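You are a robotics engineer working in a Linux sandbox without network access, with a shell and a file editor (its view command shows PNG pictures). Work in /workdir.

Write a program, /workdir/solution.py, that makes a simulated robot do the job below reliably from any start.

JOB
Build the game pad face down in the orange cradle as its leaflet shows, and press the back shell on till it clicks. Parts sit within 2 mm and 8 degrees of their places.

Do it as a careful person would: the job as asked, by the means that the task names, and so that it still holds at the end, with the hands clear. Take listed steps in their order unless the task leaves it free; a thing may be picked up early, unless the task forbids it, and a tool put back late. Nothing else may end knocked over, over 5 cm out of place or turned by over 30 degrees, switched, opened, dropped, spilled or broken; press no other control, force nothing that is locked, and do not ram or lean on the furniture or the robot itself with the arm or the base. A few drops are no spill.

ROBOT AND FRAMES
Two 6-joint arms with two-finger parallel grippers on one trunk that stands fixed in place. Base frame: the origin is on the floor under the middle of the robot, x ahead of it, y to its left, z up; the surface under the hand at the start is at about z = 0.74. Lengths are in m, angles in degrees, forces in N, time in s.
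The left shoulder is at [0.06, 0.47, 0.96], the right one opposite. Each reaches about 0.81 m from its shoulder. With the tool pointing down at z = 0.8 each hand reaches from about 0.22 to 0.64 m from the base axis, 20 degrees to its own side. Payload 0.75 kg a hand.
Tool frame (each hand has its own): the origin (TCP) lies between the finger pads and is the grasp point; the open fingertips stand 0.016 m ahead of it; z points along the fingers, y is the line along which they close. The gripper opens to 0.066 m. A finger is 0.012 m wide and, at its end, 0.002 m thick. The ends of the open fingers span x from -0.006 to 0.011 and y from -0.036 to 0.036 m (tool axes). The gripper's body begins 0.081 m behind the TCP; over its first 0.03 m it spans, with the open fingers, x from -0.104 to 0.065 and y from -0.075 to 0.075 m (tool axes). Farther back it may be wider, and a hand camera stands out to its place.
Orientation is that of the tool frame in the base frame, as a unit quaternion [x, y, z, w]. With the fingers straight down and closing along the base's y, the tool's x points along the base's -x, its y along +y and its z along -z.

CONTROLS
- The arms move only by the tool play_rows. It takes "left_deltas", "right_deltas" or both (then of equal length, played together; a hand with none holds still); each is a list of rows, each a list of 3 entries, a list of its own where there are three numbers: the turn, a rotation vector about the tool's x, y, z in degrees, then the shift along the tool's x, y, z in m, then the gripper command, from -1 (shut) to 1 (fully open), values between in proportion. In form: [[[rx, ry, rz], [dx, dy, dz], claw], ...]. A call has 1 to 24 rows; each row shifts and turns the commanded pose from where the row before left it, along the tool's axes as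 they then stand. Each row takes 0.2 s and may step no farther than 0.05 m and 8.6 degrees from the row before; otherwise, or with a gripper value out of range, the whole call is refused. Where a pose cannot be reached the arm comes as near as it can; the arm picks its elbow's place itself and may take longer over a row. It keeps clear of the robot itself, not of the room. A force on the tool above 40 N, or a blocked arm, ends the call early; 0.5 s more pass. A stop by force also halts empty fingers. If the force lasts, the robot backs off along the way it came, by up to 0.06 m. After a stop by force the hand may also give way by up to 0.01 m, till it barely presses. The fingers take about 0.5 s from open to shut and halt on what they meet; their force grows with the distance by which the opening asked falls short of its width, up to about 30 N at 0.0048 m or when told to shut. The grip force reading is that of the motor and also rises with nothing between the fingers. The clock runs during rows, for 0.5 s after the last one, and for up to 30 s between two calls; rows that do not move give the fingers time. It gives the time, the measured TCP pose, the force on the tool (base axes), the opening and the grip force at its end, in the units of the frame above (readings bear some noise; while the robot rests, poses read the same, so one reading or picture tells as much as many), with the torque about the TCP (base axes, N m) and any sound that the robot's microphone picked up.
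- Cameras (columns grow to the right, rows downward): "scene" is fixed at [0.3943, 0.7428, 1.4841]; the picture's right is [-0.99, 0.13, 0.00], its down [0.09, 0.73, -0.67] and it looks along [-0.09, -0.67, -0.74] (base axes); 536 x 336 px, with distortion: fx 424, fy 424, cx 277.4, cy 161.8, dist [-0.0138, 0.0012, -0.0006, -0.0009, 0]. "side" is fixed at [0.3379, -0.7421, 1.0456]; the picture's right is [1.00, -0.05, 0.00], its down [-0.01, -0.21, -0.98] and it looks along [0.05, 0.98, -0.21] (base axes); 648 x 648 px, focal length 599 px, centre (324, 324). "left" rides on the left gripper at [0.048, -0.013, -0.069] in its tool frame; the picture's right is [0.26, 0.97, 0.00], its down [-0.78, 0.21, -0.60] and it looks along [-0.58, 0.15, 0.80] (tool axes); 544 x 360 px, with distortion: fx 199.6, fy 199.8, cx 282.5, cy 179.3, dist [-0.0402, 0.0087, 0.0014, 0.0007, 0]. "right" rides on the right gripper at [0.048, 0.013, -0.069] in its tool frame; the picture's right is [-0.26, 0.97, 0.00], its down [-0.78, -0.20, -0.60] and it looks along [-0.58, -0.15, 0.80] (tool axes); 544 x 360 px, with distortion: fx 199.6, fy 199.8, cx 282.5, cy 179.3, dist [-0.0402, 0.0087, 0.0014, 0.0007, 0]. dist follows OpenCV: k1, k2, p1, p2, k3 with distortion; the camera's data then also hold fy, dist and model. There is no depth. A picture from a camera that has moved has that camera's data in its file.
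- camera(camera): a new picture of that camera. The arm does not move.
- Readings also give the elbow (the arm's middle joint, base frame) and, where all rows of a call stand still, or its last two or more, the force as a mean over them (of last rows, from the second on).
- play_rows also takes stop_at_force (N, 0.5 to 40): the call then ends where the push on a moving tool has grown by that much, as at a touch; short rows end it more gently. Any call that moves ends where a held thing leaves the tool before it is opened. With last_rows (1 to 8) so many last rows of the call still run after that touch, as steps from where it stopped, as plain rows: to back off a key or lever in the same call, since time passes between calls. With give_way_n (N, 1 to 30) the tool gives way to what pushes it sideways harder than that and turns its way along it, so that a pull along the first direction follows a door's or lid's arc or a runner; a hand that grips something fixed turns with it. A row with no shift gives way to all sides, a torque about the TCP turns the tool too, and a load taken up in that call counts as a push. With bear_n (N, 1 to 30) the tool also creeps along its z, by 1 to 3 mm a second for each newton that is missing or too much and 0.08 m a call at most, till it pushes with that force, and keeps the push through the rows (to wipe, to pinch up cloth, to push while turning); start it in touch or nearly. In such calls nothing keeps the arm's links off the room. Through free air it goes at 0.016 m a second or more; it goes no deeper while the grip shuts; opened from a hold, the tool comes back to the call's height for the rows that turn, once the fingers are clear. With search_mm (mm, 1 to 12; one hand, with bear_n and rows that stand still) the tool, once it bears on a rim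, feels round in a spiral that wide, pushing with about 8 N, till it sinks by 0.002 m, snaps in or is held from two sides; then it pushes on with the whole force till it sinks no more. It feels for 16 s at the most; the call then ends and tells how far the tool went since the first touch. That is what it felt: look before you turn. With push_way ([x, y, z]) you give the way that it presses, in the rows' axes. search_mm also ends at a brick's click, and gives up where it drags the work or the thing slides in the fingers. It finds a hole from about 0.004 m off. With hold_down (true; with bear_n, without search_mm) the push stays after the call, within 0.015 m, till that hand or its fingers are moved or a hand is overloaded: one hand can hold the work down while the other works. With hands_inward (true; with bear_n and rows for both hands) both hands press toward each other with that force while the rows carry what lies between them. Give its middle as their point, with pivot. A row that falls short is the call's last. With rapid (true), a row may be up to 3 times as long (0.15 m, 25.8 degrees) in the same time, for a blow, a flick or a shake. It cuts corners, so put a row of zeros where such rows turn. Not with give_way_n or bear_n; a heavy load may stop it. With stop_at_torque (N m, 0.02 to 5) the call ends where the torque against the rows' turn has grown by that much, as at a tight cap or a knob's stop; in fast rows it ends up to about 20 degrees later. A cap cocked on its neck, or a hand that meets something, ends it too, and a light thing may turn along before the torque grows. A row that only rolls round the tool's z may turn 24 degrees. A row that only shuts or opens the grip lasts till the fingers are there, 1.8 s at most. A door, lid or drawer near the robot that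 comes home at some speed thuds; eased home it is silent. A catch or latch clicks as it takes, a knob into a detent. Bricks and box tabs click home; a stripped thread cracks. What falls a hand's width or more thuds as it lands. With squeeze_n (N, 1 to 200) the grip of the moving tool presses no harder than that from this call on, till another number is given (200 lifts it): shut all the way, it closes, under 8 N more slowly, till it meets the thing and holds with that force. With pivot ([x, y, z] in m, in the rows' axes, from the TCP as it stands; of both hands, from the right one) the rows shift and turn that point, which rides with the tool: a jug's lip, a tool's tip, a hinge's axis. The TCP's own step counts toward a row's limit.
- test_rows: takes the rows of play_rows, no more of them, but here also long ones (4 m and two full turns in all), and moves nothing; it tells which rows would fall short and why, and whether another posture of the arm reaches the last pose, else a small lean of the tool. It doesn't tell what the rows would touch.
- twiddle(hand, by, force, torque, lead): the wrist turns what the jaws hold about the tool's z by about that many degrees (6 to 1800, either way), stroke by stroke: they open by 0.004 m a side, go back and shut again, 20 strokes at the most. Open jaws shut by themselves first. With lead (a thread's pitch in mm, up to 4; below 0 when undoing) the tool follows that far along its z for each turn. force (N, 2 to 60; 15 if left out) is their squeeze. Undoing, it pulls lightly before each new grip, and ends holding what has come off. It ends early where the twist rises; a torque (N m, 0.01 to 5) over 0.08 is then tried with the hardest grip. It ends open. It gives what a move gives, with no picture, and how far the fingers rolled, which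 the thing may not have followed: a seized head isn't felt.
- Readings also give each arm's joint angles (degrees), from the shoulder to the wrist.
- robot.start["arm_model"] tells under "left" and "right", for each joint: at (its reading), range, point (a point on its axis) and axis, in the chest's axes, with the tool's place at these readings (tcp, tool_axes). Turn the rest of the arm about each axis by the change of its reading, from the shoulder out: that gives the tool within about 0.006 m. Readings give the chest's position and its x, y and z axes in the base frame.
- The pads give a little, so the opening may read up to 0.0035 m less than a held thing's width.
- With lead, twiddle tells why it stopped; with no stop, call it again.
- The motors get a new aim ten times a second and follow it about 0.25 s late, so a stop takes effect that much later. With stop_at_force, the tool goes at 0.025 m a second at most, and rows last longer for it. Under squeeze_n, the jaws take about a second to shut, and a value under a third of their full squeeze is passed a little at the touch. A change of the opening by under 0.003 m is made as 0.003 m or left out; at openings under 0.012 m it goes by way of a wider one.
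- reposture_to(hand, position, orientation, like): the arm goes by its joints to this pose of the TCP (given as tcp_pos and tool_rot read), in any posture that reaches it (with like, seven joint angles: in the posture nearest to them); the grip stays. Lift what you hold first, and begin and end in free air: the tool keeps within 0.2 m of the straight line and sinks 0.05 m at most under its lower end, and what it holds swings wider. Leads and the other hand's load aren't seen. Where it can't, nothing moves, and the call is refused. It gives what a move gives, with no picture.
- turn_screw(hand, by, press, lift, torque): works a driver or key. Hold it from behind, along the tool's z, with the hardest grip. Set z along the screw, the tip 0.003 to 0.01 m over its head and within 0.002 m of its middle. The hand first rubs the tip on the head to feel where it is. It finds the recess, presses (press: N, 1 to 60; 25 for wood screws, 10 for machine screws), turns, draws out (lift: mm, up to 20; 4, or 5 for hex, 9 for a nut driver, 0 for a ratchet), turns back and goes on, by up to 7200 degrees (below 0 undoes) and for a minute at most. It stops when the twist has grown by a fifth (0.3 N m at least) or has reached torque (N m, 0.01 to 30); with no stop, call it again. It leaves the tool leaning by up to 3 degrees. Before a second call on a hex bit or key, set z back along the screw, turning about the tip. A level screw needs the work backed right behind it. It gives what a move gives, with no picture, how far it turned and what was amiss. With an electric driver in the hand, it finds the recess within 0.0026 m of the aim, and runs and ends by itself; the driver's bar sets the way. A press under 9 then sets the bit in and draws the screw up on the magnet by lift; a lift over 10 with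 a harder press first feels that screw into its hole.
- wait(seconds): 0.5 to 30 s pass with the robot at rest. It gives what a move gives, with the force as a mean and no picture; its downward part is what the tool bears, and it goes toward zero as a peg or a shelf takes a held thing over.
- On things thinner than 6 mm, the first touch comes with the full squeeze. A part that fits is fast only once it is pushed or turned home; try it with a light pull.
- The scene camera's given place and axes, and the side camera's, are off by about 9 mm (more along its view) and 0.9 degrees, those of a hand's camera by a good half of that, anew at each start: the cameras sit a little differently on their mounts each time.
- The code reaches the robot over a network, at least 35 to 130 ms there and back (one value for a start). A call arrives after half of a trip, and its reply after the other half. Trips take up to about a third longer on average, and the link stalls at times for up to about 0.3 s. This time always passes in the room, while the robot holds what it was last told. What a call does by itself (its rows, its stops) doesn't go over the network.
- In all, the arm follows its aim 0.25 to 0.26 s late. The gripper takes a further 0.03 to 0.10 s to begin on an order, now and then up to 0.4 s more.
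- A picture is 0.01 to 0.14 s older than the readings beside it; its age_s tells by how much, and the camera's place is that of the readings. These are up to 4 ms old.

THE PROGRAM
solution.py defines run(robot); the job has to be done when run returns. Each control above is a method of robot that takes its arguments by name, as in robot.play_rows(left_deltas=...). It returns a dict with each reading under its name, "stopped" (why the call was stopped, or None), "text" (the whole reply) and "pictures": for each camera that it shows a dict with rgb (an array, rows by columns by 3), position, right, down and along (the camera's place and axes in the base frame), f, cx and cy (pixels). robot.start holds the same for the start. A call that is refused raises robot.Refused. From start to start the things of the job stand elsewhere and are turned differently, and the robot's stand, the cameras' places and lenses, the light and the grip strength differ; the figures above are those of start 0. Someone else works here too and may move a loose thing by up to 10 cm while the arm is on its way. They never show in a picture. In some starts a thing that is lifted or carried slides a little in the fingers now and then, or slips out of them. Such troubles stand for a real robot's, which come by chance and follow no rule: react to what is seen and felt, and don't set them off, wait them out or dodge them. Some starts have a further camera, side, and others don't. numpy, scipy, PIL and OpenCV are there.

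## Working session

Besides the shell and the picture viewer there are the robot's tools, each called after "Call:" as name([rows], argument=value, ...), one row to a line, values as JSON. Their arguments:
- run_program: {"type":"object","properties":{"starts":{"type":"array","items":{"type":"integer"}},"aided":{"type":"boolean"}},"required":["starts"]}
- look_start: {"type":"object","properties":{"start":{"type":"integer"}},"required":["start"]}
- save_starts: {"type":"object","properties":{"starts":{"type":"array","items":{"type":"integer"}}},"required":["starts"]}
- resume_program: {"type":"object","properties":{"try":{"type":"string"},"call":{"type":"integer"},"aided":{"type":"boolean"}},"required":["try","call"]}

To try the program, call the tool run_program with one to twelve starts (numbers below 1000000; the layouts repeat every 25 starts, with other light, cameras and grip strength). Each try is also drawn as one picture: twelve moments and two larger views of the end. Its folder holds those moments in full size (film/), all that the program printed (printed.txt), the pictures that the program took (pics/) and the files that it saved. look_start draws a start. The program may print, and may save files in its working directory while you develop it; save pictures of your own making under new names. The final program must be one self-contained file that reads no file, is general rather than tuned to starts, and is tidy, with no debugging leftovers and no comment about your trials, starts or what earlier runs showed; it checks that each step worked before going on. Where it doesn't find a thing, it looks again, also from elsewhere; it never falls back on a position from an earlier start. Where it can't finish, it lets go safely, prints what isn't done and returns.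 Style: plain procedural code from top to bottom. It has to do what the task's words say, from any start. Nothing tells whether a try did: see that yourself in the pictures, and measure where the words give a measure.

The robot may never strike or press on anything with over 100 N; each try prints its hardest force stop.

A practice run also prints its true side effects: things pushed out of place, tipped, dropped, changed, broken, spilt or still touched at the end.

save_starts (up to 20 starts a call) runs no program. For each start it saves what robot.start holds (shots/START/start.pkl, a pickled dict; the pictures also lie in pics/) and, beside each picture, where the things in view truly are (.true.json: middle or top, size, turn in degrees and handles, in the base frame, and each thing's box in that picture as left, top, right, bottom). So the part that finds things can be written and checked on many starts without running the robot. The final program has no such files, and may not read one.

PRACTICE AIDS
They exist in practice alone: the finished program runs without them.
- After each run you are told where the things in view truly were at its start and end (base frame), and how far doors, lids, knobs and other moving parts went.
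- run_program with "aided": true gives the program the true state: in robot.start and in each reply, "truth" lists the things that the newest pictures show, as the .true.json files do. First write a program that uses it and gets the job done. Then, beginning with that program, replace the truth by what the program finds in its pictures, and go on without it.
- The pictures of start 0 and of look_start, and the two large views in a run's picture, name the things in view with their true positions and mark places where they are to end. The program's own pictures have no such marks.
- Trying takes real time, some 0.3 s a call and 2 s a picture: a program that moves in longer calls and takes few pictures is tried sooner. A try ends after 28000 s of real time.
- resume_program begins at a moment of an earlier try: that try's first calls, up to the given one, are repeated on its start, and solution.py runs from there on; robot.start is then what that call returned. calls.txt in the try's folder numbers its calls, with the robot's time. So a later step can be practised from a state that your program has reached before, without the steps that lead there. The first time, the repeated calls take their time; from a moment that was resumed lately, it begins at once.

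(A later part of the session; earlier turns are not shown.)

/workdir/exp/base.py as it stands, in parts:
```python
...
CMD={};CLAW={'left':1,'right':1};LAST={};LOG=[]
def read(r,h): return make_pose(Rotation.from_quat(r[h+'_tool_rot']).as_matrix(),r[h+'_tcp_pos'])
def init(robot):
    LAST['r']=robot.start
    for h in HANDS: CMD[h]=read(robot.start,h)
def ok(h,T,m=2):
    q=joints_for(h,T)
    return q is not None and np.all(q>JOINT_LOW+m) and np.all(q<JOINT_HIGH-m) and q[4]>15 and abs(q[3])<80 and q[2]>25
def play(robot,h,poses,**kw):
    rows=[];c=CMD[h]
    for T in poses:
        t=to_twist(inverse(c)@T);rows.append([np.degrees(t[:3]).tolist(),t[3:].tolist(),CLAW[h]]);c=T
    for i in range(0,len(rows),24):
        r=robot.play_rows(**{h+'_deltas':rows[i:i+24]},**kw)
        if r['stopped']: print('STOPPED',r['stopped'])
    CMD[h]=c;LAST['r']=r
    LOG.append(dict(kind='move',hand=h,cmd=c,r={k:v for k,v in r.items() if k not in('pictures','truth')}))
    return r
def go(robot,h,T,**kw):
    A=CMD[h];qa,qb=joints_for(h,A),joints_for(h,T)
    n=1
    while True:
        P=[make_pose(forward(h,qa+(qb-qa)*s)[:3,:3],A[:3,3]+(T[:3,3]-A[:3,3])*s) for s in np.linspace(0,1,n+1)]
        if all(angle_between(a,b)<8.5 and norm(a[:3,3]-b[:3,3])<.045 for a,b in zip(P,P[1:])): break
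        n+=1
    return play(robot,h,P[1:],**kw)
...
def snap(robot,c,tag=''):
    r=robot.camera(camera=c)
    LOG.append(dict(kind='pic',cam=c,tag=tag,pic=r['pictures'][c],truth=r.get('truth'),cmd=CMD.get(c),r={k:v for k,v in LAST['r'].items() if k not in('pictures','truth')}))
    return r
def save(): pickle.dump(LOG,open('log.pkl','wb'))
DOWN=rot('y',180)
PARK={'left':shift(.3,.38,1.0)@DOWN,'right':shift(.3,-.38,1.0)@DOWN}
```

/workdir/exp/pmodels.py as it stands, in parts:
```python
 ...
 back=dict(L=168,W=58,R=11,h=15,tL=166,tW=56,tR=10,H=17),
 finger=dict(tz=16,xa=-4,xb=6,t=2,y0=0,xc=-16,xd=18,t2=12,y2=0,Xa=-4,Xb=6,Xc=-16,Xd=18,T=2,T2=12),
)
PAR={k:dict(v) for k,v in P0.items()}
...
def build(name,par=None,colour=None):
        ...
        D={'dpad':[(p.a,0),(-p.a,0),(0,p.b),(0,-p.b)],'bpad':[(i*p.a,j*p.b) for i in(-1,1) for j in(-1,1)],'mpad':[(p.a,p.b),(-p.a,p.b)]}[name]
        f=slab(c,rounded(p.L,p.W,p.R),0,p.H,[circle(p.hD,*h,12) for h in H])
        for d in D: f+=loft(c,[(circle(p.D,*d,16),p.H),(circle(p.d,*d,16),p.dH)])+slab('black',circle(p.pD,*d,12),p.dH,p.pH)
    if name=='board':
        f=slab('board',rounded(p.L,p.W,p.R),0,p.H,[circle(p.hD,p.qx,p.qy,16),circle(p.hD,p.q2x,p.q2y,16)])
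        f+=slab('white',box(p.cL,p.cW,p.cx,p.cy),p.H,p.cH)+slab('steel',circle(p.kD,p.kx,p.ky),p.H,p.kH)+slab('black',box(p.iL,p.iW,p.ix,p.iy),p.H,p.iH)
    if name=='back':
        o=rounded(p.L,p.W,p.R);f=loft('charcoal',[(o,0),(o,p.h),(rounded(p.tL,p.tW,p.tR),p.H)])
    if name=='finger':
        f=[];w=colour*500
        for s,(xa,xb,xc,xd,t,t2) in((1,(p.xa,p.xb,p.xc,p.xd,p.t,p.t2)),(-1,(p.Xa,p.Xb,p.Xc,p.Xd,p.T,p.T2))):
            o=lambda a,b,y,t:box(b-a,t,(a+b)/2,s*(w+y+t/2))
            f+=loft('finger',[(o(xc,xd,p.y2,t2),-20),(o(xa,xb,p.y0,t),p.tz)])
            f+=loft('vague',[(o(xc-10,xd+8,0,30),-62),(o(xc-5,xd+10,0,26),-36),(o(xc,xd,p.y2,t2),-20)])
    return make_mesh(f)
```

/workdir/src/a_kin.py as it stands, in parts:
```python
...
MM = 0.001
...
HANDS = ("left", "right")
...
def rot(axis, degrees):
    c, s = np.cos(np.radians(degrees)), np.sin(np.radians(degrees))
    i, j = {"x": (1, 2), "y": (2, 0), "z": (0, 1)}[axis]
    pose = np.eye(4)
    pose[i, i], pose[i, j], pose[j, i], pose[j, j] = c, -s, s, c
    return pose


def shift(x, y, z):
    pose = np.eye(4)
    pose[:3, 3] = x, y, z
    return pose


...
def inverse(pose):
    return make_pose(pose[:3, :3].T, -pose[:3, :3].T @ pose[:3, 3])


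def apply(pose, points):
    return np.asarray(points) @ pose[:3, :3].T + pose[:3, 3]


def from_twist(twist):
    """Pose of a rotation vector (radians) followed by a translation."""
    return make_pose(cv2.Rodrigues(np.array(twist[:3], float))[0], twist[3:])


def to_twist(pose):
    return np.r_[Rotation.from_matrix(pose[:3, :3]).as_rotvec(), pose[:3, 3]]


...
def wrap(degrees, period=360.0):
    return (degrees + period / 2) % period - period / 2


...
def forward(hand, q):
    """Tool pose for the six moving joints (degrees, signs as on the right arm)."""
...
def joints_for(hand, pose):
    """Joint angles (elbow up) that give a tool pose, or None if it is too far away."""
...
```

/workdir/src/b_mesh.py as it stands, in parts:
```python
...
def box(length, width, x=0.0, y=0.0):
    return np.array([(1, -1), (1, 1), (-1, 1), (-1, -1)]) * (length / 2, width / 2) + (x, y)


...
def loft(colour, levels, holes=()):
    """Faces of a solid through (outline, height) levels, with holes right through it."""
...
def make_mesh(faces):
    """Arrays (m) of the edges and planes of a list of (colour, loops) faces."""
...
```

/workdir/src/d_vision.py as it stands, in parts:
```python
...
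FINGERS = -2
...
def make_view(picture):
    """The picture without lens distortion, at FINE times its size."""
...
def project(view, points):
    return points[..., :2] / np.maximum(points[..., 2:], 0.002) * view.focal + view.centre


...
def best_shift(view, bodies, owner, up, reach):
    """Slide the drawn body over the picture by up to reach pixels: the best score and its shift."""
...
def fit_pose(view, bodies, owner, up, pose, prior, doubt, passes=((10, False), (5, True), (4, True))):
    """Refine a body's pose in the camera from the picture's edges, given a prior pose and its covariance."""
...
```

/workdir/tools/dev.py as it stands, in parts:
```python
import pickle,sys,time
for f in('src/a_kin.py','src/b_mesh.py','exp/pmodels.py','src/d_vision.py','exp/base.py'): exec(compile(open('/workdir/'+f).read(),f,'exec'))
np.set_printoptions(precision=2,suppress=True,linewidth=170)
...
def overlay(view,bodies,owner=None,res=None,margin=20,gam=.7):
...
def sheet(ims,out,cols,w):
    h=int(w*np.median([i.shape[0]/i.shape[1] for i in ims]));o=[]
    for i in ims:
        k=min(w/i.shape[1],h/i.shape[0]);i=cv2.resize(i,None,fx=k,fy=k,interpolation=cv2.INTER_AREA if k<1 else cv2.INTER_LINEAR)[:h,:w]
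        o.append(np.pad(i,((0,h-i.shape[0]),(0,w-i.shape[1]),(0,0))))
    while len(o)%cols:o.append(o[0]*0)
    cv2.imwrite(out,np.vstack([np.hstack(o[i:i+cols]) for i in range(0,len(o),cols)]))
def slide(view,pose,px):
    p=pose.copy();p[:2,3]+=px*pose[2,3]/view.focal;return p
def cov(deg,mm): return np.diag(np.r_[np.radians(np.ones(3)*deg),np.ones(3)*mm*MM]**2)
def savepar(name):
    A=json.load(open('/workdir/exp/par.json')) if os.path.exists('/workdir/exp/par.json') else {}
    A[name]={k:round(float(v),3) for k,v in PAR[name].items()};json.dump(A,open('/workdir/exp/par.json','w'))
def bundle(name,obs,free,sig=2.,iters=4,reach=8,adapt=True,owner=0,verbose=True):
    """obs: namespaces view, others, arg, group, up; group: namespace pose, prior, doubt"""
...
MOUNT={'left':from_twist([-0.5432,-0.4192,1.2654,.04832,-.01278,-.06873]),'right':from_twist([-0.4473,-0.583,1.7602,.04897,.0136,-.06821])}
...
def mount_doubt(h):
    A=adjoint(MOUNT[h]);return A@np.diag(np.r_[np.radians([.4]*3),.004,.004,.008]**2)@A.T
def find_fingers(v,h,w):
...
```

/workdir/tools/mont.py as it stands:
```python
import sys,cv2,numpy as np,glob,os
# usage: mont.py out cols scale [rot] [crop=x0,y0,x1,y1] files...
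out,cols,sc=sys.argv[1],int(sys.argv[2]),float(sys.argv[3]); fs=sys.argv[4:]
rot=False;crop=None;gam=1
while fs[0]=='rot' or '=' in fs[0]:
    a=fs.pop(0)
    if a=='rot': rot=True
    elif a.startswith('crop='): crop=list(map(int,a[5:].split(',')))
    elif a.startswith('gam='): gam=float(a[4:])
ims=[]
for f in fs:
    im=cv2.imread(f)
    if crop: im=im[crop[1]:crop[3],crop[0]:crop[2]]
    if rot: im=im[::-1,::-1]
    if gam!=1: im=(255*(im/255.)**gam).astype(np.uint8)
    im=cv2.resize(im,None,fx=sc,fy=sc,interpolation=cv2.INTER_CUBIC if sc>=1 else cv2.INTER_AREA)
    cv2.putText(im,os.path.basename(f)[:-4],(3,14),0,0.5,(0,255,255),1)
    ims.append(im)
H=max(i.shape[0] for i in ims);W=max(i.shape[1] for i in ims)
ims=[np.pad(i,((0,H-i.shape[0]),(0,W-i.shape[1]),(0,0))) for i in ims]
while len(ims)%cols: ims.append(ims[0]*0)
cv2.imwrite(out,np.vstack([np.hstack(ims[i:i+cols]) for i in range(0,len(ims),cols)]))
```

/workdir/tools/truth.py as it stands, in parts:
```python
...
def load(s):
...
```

View /workdir/v/a.png

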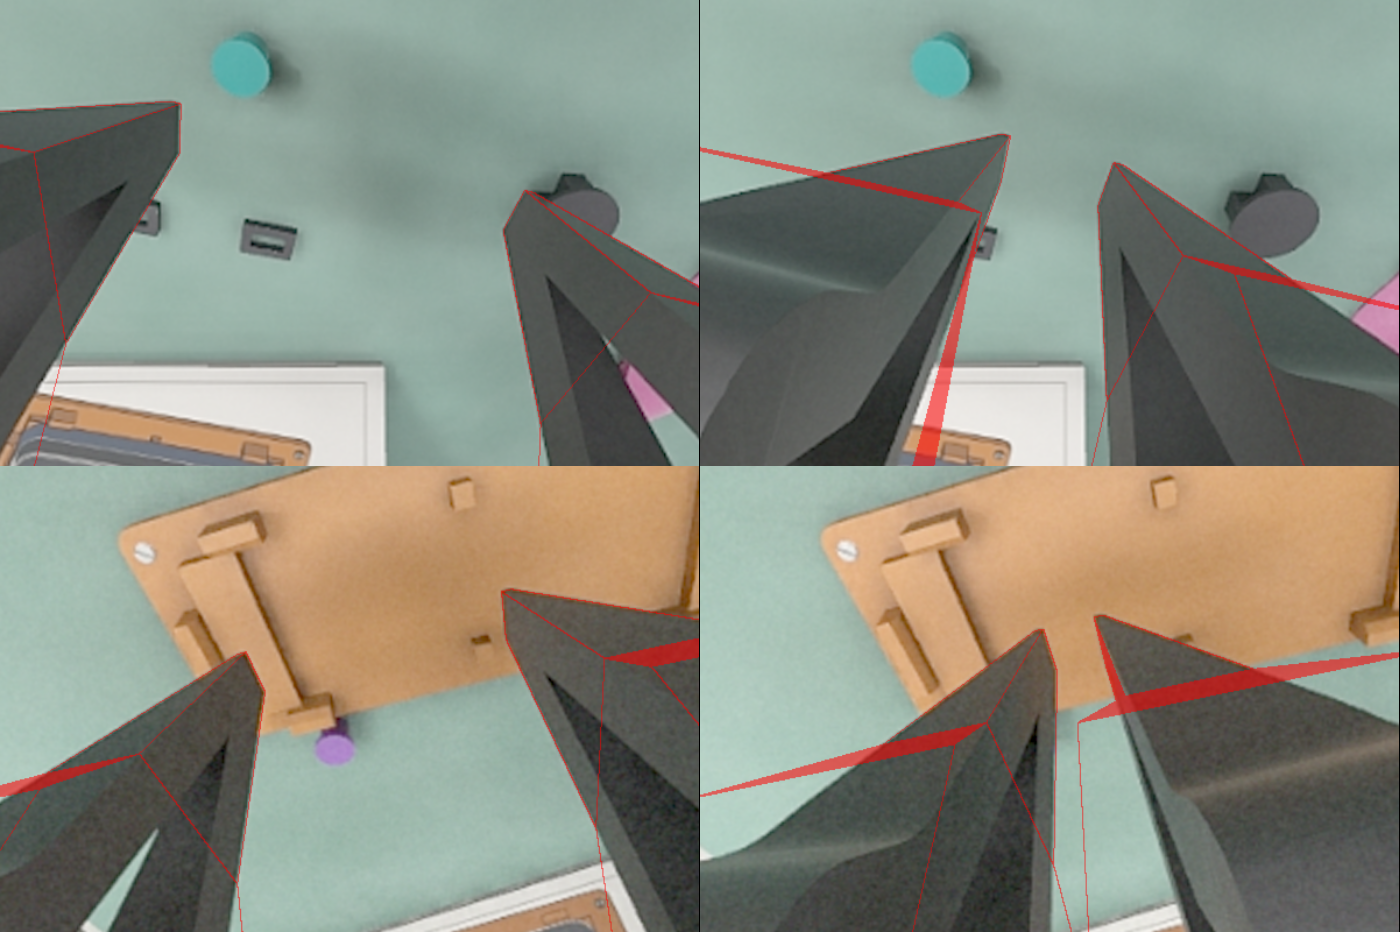

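```bash
cd /workdir && python3 - <<'E'
s=open('exp/pmodels.py').read()
a=s.index("    if name=='finger':");b=s.index("    return make_mesh(f)")
s=s[:a]+'''    if name=='finger':
        f=[];w=colour*500
        for s in(1,-1):
            o=lambda a,b,y,t:box(b-a,t,(a+b)/2,s*(w+y+t/2))
            f+=loft('finger',[(o(p.xc,p.xd,p.y2,p.t2),-20),(o(p.xa,p.xb,p.y0,p.t),p.tz)])
            f+=loft('vague',[(o(-26,24,7,27),-68),(o(-23,30,6,25),-51),(o(-19.5,28,5.3,21),-40),(o(-15.5,20,4.4,18),-30),(o(p.xc,p.xd,p.y2,p.t2),-20)])
'''+s[b:]
s=s.replace(",Xa=-4,Xb=6,Xc=-16,Xd=18,T=2,T2=12","")
open('exp/pmodels.py','w').write(s)
E
cat > exp/t3.py <<'E'
exec(open('/workdir/tools/dev.py').read())
L=[l for l in pickle.load(open('runs/005_start1/log.pkl','rb')) if l['kind']=='pic']
obs=[]
for h in HANDS:
    F=[l for l in L if l['tag']=='fingers' and l['cam']==h][:5]
    sc,T=find_fingers(make_view(F[0]['pic']),h,.066)
    G=SimpleNamespace(pose=T,prior=inverse(MOUNT[h]),doubt=mount_doubt(h),h=h)
    obs+=[SimpleNamespace(view=make_view(l['pic']),others=[],arg=l['r'][h+'_gripper_width'],group=G,up=-T[:3,2]) for l in F]
for s in range(30):
    d=pickle.load(open(f'shots/{s}/start.pkl','rb'))
    for h in HANDS:
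        v=make_view(d['pictures'][h]);sc,T=find_fingers(v,h,.066)
        obs.append(SimpleNamespace(view=v,others=[],arg=.066,group=SimpleNamespace(pose=T,prior=inverse(MOUNT[h]),doubt=mount_doubt(h),h=h),up=-T[:3,2]))
free='xa xb xc xd t2 y2 y0 t tz'.split()
bundle('finger',obs,[],owner=FINGERS,reach=14,adapt=False,iters=2);bundle('finger',obs,free,owner=FINGERS,reach=5)
print(np.array([o.share for o in obs]))
for h in HANDS:
    X=np.array([to_twist(o.group.pose@MOUNT[o.group.h])*[57.3,57.3,57.3,1e3,1e3,1e3] for o in obs[10:] if o.group.h==h]);print(X.mean(0),X.std(0),X.min(0),X.max(0))
for o in obs[0],obs[12],obs[5],obs[13]: print(to_twist(o.group.pose@MOUNT[o.group.h])*[57.3,57.3,57.3,1e3,1e3,1e3],apply(o.group.pose,[.006,0,.016])*1e3)
savepar('finger')
pickle.dump({'left':obs[0].group.pose,'right':obs[5].group.pose},open('exp/he5.pkl','wb'))
sheet([overlay(o.view,[(FINGERS,build('finger',colour=o.arg),o.group.pose)],gam=.5) for o in [obs[i] for i in(2,4,8,10,26,47)]],'v/a.png',3,520)
E
time python3 exp/t3.py
```

```text
share 0.94 mad 0.22 maxstep 0.00
share 0.95 mad 0.18 maxstep 0.00

share 0.95 mad 0.16 maxstep 1.45
share 0.95 mad 0.16 maxstep 0.07
share 0.95 mad 0.16 maxstep 0.03
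share 0.95 mad 0.16 maxstep 0.03
xa=0.01(±0.5) xb=9.87(±0.5) xc=-13.04(±0.5) xd=17.12(±0.5) t2=14.11 y2=3.49 y0=-0.06 t=1.69 tz=16.46(±0.2)
[0.88 0.89 0.89 0.91 1.   0.99 0.95 0.98 0.97 0.97 0.73 0.98 0.99 0.94 1.   0.96 0.98 0.99 0.99 0.93 0.99 0.95 1.   0.97 1.   0.94 1.   0.95 0.99 0.9  1.   0.98 0.99
 0.92 1.   0.98 1.   0.98 1.   0.92 0.72 0.99 1.   0.96 0.94 0.98 1.   0.95 0.73 0.96 0.95 0.92 0.98 0.79 1.   0.9  0.74 0.98 0.96 0.91 0.97 0.95 0.99 0.97 0.96 0.96
 0.97 0.93 1.   0.95]
[-0.02 -0.17 -0.04 -0.84  0.59 -1.11] [0.25 0.23 0.33 2.98 3.06 6.06] [ -0.44  -0.61  -0.69  -7.09  -4.99 -13.65] [0.54 0.35 0.59 7.31 6.75 8.82]
[ 0.02 -0.02 -0.02  1.26 -0.16 -0.97] [0.24 0.17 0.4  3.2  2.73 5.25] [ -0.3   -0.37  -0.64  -6.52  -5.43 -13.4 ] [0.6  0.41 0.8  6.94 5.88 9.4 ]
[-0.13 -0.17  0.38 -3.38  0.59 -6.02] [ -1.94 -14.28  88.37]
[-0.1  -0.23  0.37 -3.25  0.66 -6.06] [ -1.92 -14.27  88.33]
[ 0.6  -0.42  0.09  3.74  1.88 -4.26] [  1.03 -13.21  90.01]
[ 0.57 -0.15  0.12  3.26  1.88 -4.31] [  0.99 -13.16  89.98]
real	1m27.645s
user	1m23.347s
sys	0m5.386s
```

View /workdir/v/a.png

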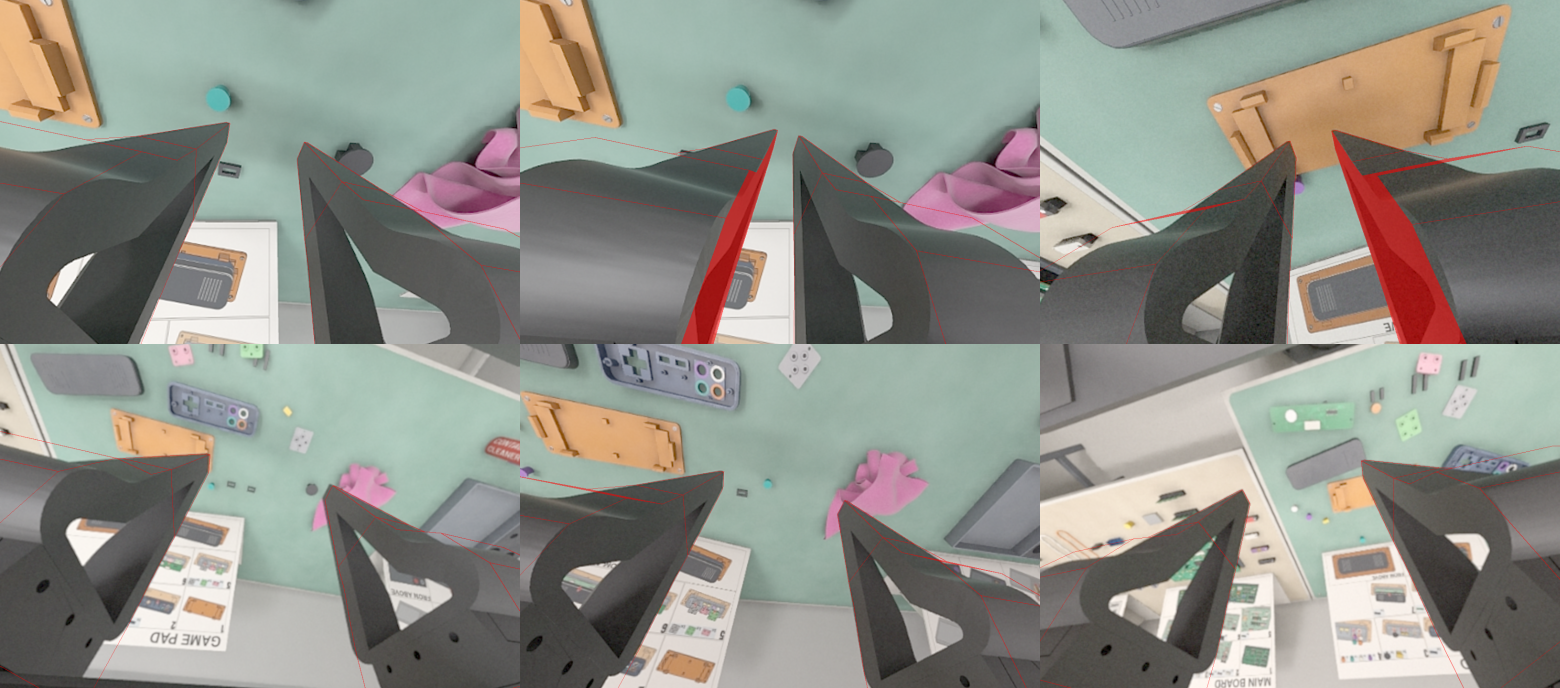

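```bash
cd /workdir && cat >> tools/dev.py <<'E'
def coarse(v,others,m,T,up,yaws=(0,),reach=60,doubt=None,scales=(1,)):
    best=[]
    for y in yaws:
      for k in scales:
        X=T@rot('z',y);X[:3,3]*=k;s,px=best_shift(v,others+[(0,m,X)],0,up,reach);best.append((s,slide(v,X,px)))
    best.sort(key=lambda b:-b[0]);out=[]
    for s,X in best[:3]:
        r=fit_pose(v,others+[(0,m,X)],0,up,X,X,cov(3,6) if doubt is None else doubt,((20,False),(10,False),(5,True)))
        if r: out.append(r)
    return max(out,key=lambda r:r.quality) if out else None
def show(name,obs,cols=3,w=520,out='v/a.png'):
    sheet([overlay(o.view,o.others+[(0,build(name,colour=o.arg),o.group.pose)],0) for o in obs],out,cols,w)
E
cat > exp/t4.py <<'E'
exec(open('/workdir/tools/dev.py').read())
from scipy.optimize import least_squares
L=[l for l in pickle.load(open('runs/005_start1/log.pkl','rb')) if l['kind']=='pic'];HE=pickle.load(open('exp/he5.pkl','rb'))
W=shift(.358,.082,.74)@rot('z',-96)
V={i:make_view(L[i]['pic']) for i in(18,19)};T0={i:HE['left']@inverse(read(L[i]['r'],'left'))@W for i in V}
PTS=[('bx+bp,-bp,blk',(1042,306),(968,961)),('bx-bp,-bp,blk',(1180,323),(1151,929)),('bx+bp,bp,blk',(979,459),(979,1137)),('bx-bp,bp,blk',(1107,469),(1143,1107)),
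('q2x,q2y,qoH',(1257,470),(1317,1070)),('q2x,q2y,23',(1302,489),(1357,1085)),('bx,-py,boH',(1158,240),(1065,853)),('bx,-py,ptH',(1183,247),(1082,858)),('bx,py,boH',(1024,527),(1066,1197)),('bx,py,ptH',(1042,543),(1077,1213)),
('mpx,mpy,boH',(664,386),(581,1159)),('mpx,mpy,ptH',(672,399),(576,1170)),('-mpx,mpy,boH',(843,402),(781,1115)),('-mpx,mpy,ptH',(858,414),(787,1130)),
('mx+mhL/2,my-mhW/2,blk',(660,238),(501,1011)),('mx-mhL/2,my-mhW/2,blk',(758,250),(617,990)),('mx-mhL/2,my+mhW/2,blk',(748,303),(627,1047)),('-mx-mhL/2,my+mhW/2,blk',(893,317),(797,1014)),
('mL/2,my-mW/2,blk',(634,206),(464,985)),('-mL/2,my+mW/2,blk',(912,341),(833,1036)),('dx+cA/2,-cS/2,blk',(369,223),None),('dx-cA/2,cS/2,blk',(443,451),None),('dx-cS/2,cA/2,blk',(511,390),None),('dx+cS/2,cA/2,blk',(300,377),None),
('dx+dS/2,-dS/2,blk',(268,190),None),('dx-dS/2,dS/2,blk',(528,475),None),('dx,-py,boH',(411,168),(210,1025)),('dx,-py,ptH',(408,174),(187,1040)),('dx,py,boH',(407,495),None),('qx,qy,qoH',(176,397),None),('qx,qy,23',(168,420),None)]
keys='bx bp blk q2x q2y qoH py boH ptH mpx mpy mx mhL mhW my mL mW dx cA cS dS qx qy'.split();p0=np.array([PAR['shell'][k] for k in keys],float)
def res(x):
    p=dict(zip(keys,x[12:]));r=list((x[12:]-p0)/3)
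    for ex,a,b in PTS:
        X=np.array(eval(ex,{},p))*MM
        r+=list(project(V[18],apply(T0[18]@from_twist(x[:6]),X))-und(18,np.array(a)/4.1667+(160,15)))
        if b: r+=list(project(V[19],apply(T0[19]@from_twist(x[6:12]),X))-und(19,(np.array(b)-(0,645))/4.4118+(100,15)))
    return np.array(r)
def und(i,u):
    p=L[i]['pic'];return cv2.undistortPoints((u-.38).reshape(1,1,2),np.array([[p['f'],0,p['cx']],[0,p['fy'],p['cy']],[0,0,1]]),p['dist'])[0,0]*V[i].focal+V[i].centre
s=least_squares(res,np.r_[np.zeros(12),p0],x_scale=np.r_[[.01]*3,[.001]*3,[.01]*3,[.001]*3,np.ones(len(keys))]);print(dict(zip(keys,s.x[12:].round(1).tolist())),s.fun.std(),s.x[:12]*([57.3]*3+[1e3]*3+[57.3]*3+[1e3]*3))
PAR['shell'].update(dict(zip(keys,s.x[12:])))
obs=[]
for i in range(9,29):
    l=L[i];v=make_view(l['pic']);C=HE['left']@inverse(read(l['r'],'left'));oth=[(FINGERS,build('finger',colour=.066),HE['left'])];col=['purple','white','teal','orange']
    t=time.time();r=coarse(v,oth,build('shell',colour=col),C@W,C[:3,2],yaws=(-4,0,4),scales=(.92,1.08));print(i,round(r.share,2),round(time.time()-t,1),to_twist(inverse(C@W)@r.pose)*([57.3]*3+[1e3]*3))
    obs.append(SimpleNamespace(view=v,others=oth,arg=col,group=SimpleNamespace(pose=r.pose,prior=r.pose,doubt=cov(10,50)),up=C[:3,2],i=i))
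free=[k for k in PAR['shell'] if k not in('L','qtH','rH')]
bundle('shell',obs,free,reach=12,adapt=False);bundle('shell',obs,free,reach=5,iters=6)
print(np.array([o.share for o in obs]));savepar('shell')
pickle.dump({o.i:o.group.pose for o in obs},open('exp/sh5.pkl','wb'))
show('shell',[obs[i] for i in(9,10,12,17)],2,780)
E
time python3 exp/t4.py
```

```text
{'bx': -43.9, 'bp': 9.8, 'blk': 10.9, 'q2x': -71.7, 'q2y': 6.8, 'qoH': 15.9, 'py': 18.7, 'boH': 12.6, 'ptH': 17.2, 'mpx': 11.7, 'mpy': 2.6, 'mx': 9.3, 'mhL': 12.0, 'mhW': 6.0, 'my': -10.7, 'mL': 37.1, 'mW': 12.1, 'dx': 43.8, 'cA': 9.1, 'cS': 26.1, 'dS': 31.3, 'qx': 70.3, 'qy': 6.2} 0.7822962826701773 [-3.68 -2.27 -0.51 -1.07 -8.41  2.46 -4.31 -2.68 -0.51 -1.77 -6.54  3.8 ]
9 0.54 0.9 [-5.38 -2.22 -0.25 -1.88 -4.06 -0.81]
10 0.47 0.7 [-4.02 -1.63 -0.48 -4.17 -2.23 -2.11]
11 0.55 0.7 [-6.54 -1.71 -0.96 -1.97 -8.31 -3.08]
12 0.59 0.6 [-6.29 -1.93 -1.22 -0.67 -9.22 -3.96]
13 0.51 0.7 [-1.18 -0.18 -0.18 -2.2  -4.25 -0.64]
14 0.43 0.7 [-1.75 -0.97 -0.73 -7.15 -8.4  -6.63]
15 0.46 0.7 [ 0.76 -0.06  0.68 -8.87 -4.47 -7.49]
16 0.51 0.8 [-2.22 -3.09 -0.49  0.6  -2.8   7.39]
17 0.5 0.8 [-1.59 -3.81 -0.5   0.55 -5.45  6.15]
18 0.46 0.6 [-2.76 -2.26 -0.63 -1.09 -7.95  2.33]
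19 0.45 0.8 [-2.14 -2.8  -0.47 -1.61 -5.83  4.1 ]
20 0.38 1.0 [-0.95 -1.62 -0.04 -5.17 -4.19  0.61]
21 0.43 0.6 [ 1.77 -0.08  0.19 -3.35  0.23 -2.52]
22 0.42 0.5 [-2.15 -0.49 -0.98 -3.02 -6.25 -2.22]
23 0.38 0.7 [-1.57 -1.68 -0.25 -1.88 -4.65 -3.12]
24 0.61 0.8 [-3.15 -2.61 -0.31 -3.25 -1.71  2.06]
25 0.49 0.9 [-3.52 -2.4   0.16 -5.1  -3.64  0.1 ]
26 0.33 0.9 [-1.47  0.95  0.15 -5.5  -2.7  -3.42]
27 0.45 0.7 [-1.91 -3.89 -1.51 -0.12 -3.41 -1.18]
28 0.46 0.9 [-2.74 -3.96 -0.79  2.28 -5.08  1.63]
share 0.71 mad 0.31 maxstep 3.97
share 0.81 mad 0.19 maxstep 0.24
share 0.82 mad 0.18 maxstep 0.25
share 0.81 mad 0.18 maxstep 0.12
W=58.11 R=12.81 ledge=13.93 lipL=162.16 lipW=52.33 lipR=9.98(±0.2) H=16.57 inL=159.09 inW=49.09 inR=8.34 floor=3.00 blk=8.88 dx=45.00 dS=32.09 cS=26.67 cA=9.69 my=-10.99 mL=38.12 mW=12.11 mx=9.51 mhL=12.41 mhW=6.03 bx=-45.00 bS=38.16 bp=10.01 bD=12.00 rD=17.70 py=19.00 mpx=12.00 mpy=2.99 boD=5.58 boH=11.51 pD=3.10 pH=12.28 ptD=1.76 ptH=16.06 qx=72.05 qy=5.98 q2x=-72.01 q2y=6.01 qoD=8.01 qoH=16.11 qD=4.00 qH=20.61(±0.2) qtD=2.16
share 0.85 mad 0.18 maxstep 0.19
share 0.85 mad 0.17 maxstep 0.08
share 0.85 mad 0.18 maxstep 0.08
share 0.85 mad 0.18 maxstep 0.07
share 0.85 mad 0.17 maxstep 0.05
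share 0.85 mad 0.18 maxstep 0.07
W=58.09 R=12.88(±0.2) ledge=13.96 lipL=162.22 lipW=52.31 lipR=9.98(±0.2) H=16.63 inL=159.13 inW=49.14 inR=8.37 floor=3.02 blk=8.90 dx=45.00 dS=32.07 cS=26.69 cA=9.70 my=-10.99 mL=38.06 mW=12.00 mx=9.51 mhL=12.46 mhW=6.05 bx=-44.98 bS=38.09 bp=10.00 bD=12.03 rD=17.67 py=19.01 mpx=11.99 mpy=3.01 boD=5.65 boH=11.55 pD=3.15 pH=12.27(±0.2) ptD=1.70 ptH=16.13 qx=72.06 qy=5.99 q2x=-71.98 q2y=6.00 qoD=8.06 qoH=16.15 qD=4.01 qH=21.05(±0.2) qtD=2.13
[0.85 0.82 0.87 0.92 0.89 0.9  0.91 0.88 0.87 0.82 0.85 0.9  0.79 0.71 0.86 0.86 0.81 0.76 0.87 0.89]
real	1m25.114s
user	1m41.832s
sys	0m19.572s
```

View /workdir/v/a.png

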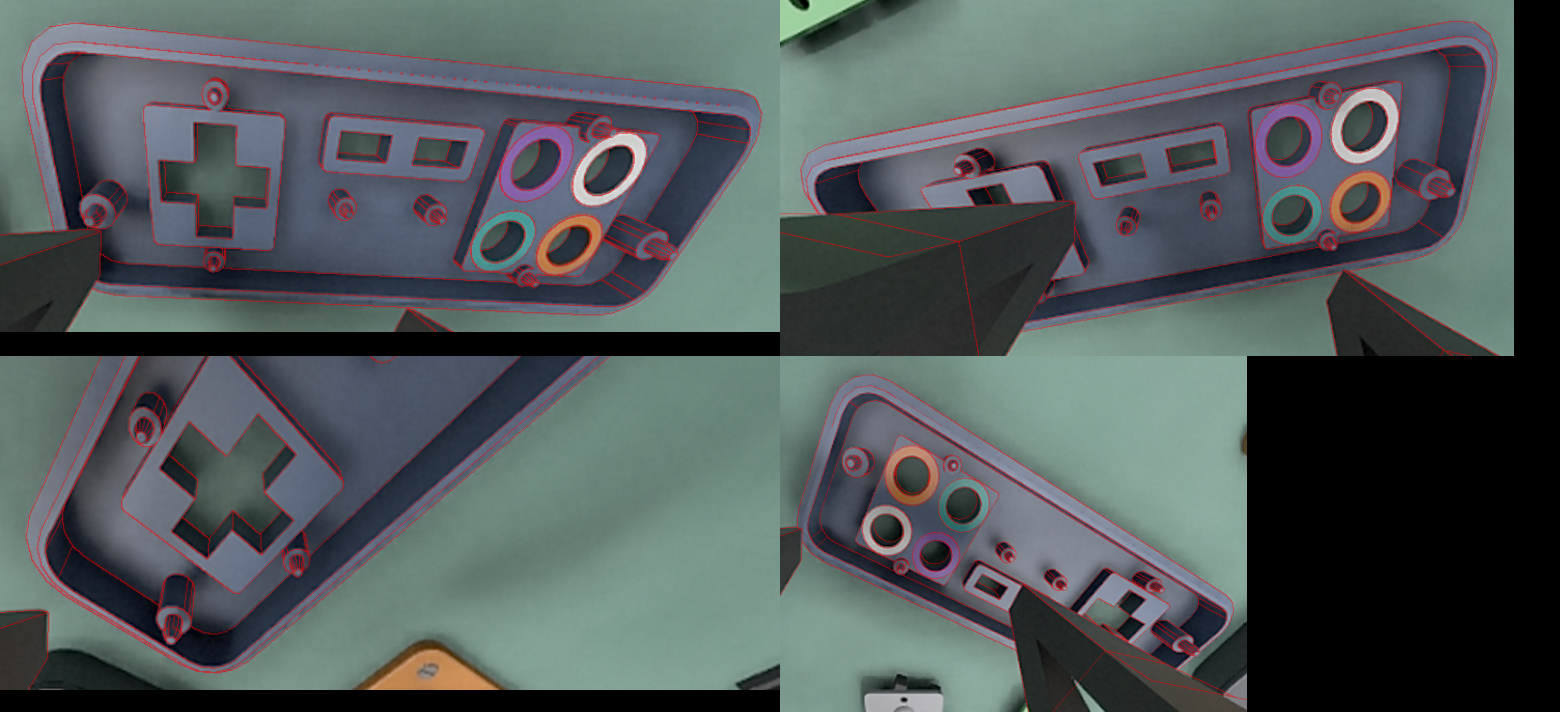

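```bash
cd /workdir
python3 - <<'E'
s=open('exp/base.py').read()
s=s.replace("""    for i in range(0,len(rows),24):
        r=robot""","""    if kw.pop('test',False):
        k=int(np.ceil(len(poses)/23));PP=[CMD[h]]+poses[::k]+[poses[-1]]
        tw=[to_twist(inverse(a)@b) for a,b in zip(PP,PP[1:])]
        tx=robot.test_rows(**{h+'_deltas':[[np.degrees(t[:3]).tolist(),t[3:].tolist(),CLAW[h]] for t in tw]})['text']
        if 'every row' not in tx: print(h,c[:3,3].round(3),joints_for(h,c).round(),tx[:120]);return None
    for i in range(0,len(rows),24):
        r=robot""").replace("if r['stopped']: print('STOPPED',r['stopped'])","if r['stopped'] or 'out of reach' in r['text']: print('STOPPED',r['stopped']);c=read(r,h);break")
open('exp/base.py','w').write(s)
E
cat > exp/e2.py <<'E'
def run(robot):
    init(robot)
    go(robot,'left',PARK['left']);go(robot,'right',PARK['right'])
    T=[t for t in snap(robot,'scene')['truth'] if any(k in t['name'] for k in('shell','key','pad'))];snap(robot,'side')
    T.append(dict(name='cradle',centre=[.468,.023,.75],size=[.2,.08,.02],foot_top_z=[.74,.765]))
    rng=np.random.default_rng(0)
    for h in HANDS:
        for t in T:
            c=np.array(t['centre']);big=t['size'][0]>.1
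            if (c[1]>0.075)!=(h=='left') and t['name'] not in('cradle','back shell'): continue
            n={'cradle':14,'pad button':3}.get(t['name'],8 if big else 6)
            views=[]
            for k in range(3000):
                yaw=rng.uniform(-180,180);lean=rng.uniform(-35,25);roll=rng.uniform(-20,20)*big
                if k<1500 and any(abs(wrap(yaw-v[2]))<250/n for v in views): continue
                aim=np.array([c[0],c[1]+(rng.uniform(-.06,.06) if big else 0),max(t['foot_top_z'][1],.757)+.022+big*rng.uniform(.01,.05)])
                X=shift(*aim)@rot('z',yaw)@shift(.0 if big else -.01,0,0)@rot('y',lean)@rot('x',roll)@DOWN@shift(0,0,-.016)
                if ok(h,X,6) and ok(h,shift(0,0,.04)@X): views.append((joints_for(h,X)[5],X,yaw))
                if len(views)==n:break
            views.sort(key=lambda v:v[0],reverse=bool(joints_for(h,CMD[h])[5]>0))
            if not views: print('none',t['name']);continue
            go(robot,h,shift(0,0,.04)@views[0][1],test=True)
            for _,X,_ in views:
                if go(robot,h,X,test=True): LAST['r']=robot.wait(seconds=.5);snap(robot,h,t['name'])
            go(robot,h,shift(0,0,.04)@CMD[h],test=True)
        s=1 if h=='left' else -1
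        X=shift(.45,.02,.82)@rot('z',-s*60)@rot('y',-15)@DOWN
        go(robot,h,X,test=True);q0=joints_for(h,CMD[h])
        for j in range(6):
            st=[.2,.3,.3,.5,.5,.5][j]
            for k in(2,4,6,5,4,3,2,1,0,-2,-1,0,1,2,3,4,0):
                q=q0.copy();q[j]+=k*st;play(robot,h,[forward(h,q)]);snap(robot,h,f'ramp{j}')
        go(robot,h,PARK[h])
    save()
E
cat src/a_kin.py exp/base.py exp/e2.py > solution.py
```

```text
(no output)
```

Call:
run_program(starts=[8], aided=true)

```text
start 8: the program ran to its end; ended at 599 s after 905 calls; force stops 0; side effects: none; picture: runs/006_start8/film.png
truly, at the start (base frame, m): front shell middle [0.357, 0.136, 0.752], turned -90.0 degrees; direction key middle [0.225, 0.027, 0.747], turned -83.0 degrees; pad button middle [0.411, -0.103, 0.747], turned -120.0 degrees; pad button middle [0.49, 0.279, 0.747], turned -167.0 degrees; pad button middle [0.433, -0.179, 0.747], turned 5.0 degrees; pad button middle [0.545, -0.111, 0.747], turned -160.0 degrees; menu key middle [0.469, -0.096, 0.747], turned 31.0 degrees; menu key middle [0.505, 0.165, 0.747], turned -179.0 degrees; direction contact pad middle [0.311, 0.294, 0.742], turned -118.0 degrees; button contact pad middle [0.263, 0.14, 0.749], turned -94.0 degrees; menu contact pad middle [0.278, 0.07, 0.749], turned -96.0 degrees; pad circuit board middle [0.281, -0.08, 0.753], turned -91.0 degrees; back shell middle [0.353, -0.065, 0.748], turned -90.0 degrees; pink cloth middle [0.466, 0.483, 0.759], its own corners [[0.438, 0.444, 0.741], [0.393, 0.515, 0.76], [0.396, 0.457, 0.757], [0.597, 0.419, 0.757]], 23% lying open; clock oscillator middle [0.415, -0.275, 0.751], turned -90.0 degrees; program chip middle [0.47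, -0.275, 0.749], turned -90.0 degrees
truly, at the end (base frame, m): front shell middle [0.357, 0.136, 0.752], turned -90.0 degrees; direction key middle [0.225, 0.027, 0.747], turned -83.0 degrees; pad button middle [0.411, -0.103, 0.747], turned -120.0 degrees; pad button middle [0.49, 0.279, 0.747], turned -167.0 degrees; pad button middle [0.433, -0.179, 0.747], turned 5.0 degrees; pad button middle [0.545, -0.111, 0.747], turned -160.0 degrees; menu key middle [0.469, -0.096, 0.747], turned 31.0 degrees; menu key middle [0.505, 0.165, 0.747], turned -179.0 degrees; direction contact pad middle [0.311, 0.294, 0.742], turned -118.0 degrees; button contact pad middle [0.263, 0.14, 0.749], turned -94.0 degrees; menu contact pad middle [0.278, 0.07, 0.749], turned -96.0 degrees; pad circuit board middle [0.281, -0.08, 0.753], turned -91.0 degrees; back shell middle [0.353, -0.065, 0.748], turned -90.0 degrees; memory module middle [0.36, -0.435, 0.757], turned -90.0 degrees; relay middle [0.415, -0.34, 0.758], turned -90.0 degrees; memory module middle [0.415, -0.435, 0.757], turned -90.0 degrees
right [0.224 0.036 0.795] [ 71.  44.  74.   2.  58. 155.] right hand would fall short: row 1 (row 1: the arm would meet the robot's body; short by 0.011 m and 0.0 degrees; no cle
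right [0.217 0.032 0.795] [ 73.  46.  70.   0.  64. 106.] right hand would fall short: row 4, 5, 6 (row 4: the arm would meet the robot's body; short by 0.007 m and 8.0 degrees; 
right [0.224 0.019 0.795] [72. 48. 66. -1. 72. -9.] right hand would fall short: row 4, 5, 6, 7 (row 4: the arm would meet the robot's body; short by 0.001 m and 7.0 degree
```

```bash
cd /workdir && cat >> tools/dev.py <<'E'
def hand_eye(v,h):
    sc,T=find_fingers(v,h,.066)
    return fit_pose(v,[(FINGERS,build('finger',colour=.066),T)],FINGERS,-T[:3,2],T,inverse(MOUNT[h]),mount_doubt(h),((14,False),(8,True),(5,True))).pose
def loadrun(d):
    L=[l for l in pickle.load(open(f'/workdir/runs/{d}/log.pkl','rb')) if l['kind']=='pic']
    HE={h:hand_eye(make_view([l for l in L if l['cam']==h][0]['pic']),h) for h in HANDS}
    return L,HE
U=np.array([57.296]*3+[1e3]*3)
E
cat > exp/t5.py <<'E'
exec(open('/workdir/tools/dev.py').read())
L,HE=loadrun('006_start8');last=None
for i,l in enumerate(L):
    if l['tag']!=last: print(i,l['cam'],l['tag'],end='; ');last=l['tag']
def ortho(l,c,z,hx,hy,res):
    h=l['cam'];v=make_view(l['pic']);C=HE[h]@inverse(read(l['r'],h))
    W=shift(.357,.136,.74)@rot('z',-90)
    r=coarse(v,[(FINGERS,build('finger',colour=.066),HE[h])],build('shell',colour=['purple','white','teal','orange']),C@W,C[:3,2],yaws=(-4,0,4),scales=(.92,1.08))
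    return r
os.makedirs('v/r6',exist_ok=True)
for i,l in enumerate(L): cv2.imwrite(f'v/r6/{i:03d}.png',l['pic']['rgb'][:,:,::-1])
F=[i for i,l in enumerate(L) if l['tag'] in('cradle',)][::3]+[i for i,l in enumerate(L) if 'board' in l['tag']][:6]
os.system('python3 tools/mont.py v/a.png 4 .72 gam=.8 '+' '.join(f'v/r6/{i:03d}.png' for i in F))
E
python3 exp/t5.py
```

```text
0 scene ; 2 left front shell; 10 left pad button; 13 left menu key; 19 left direction contact pad; 25 left button contact pad; 31 left back shell; 39 left cradle; 53 left ramp0; 70 left ramp1; 87 left ramp2; 104 left ramp3; 121 left ramp4; 138 left ramp5; 155 right direction key; 158 right pad button; 167 right menu key; 173 right menu contact pad; 179 right pad circuit board; 187 right back shell; 195 right cradle; 209 right ramp0; 226 right ramp1; 243 right ramp2; 260 right ramp3; 277 right ramp4; 294 right ramp5; 
```

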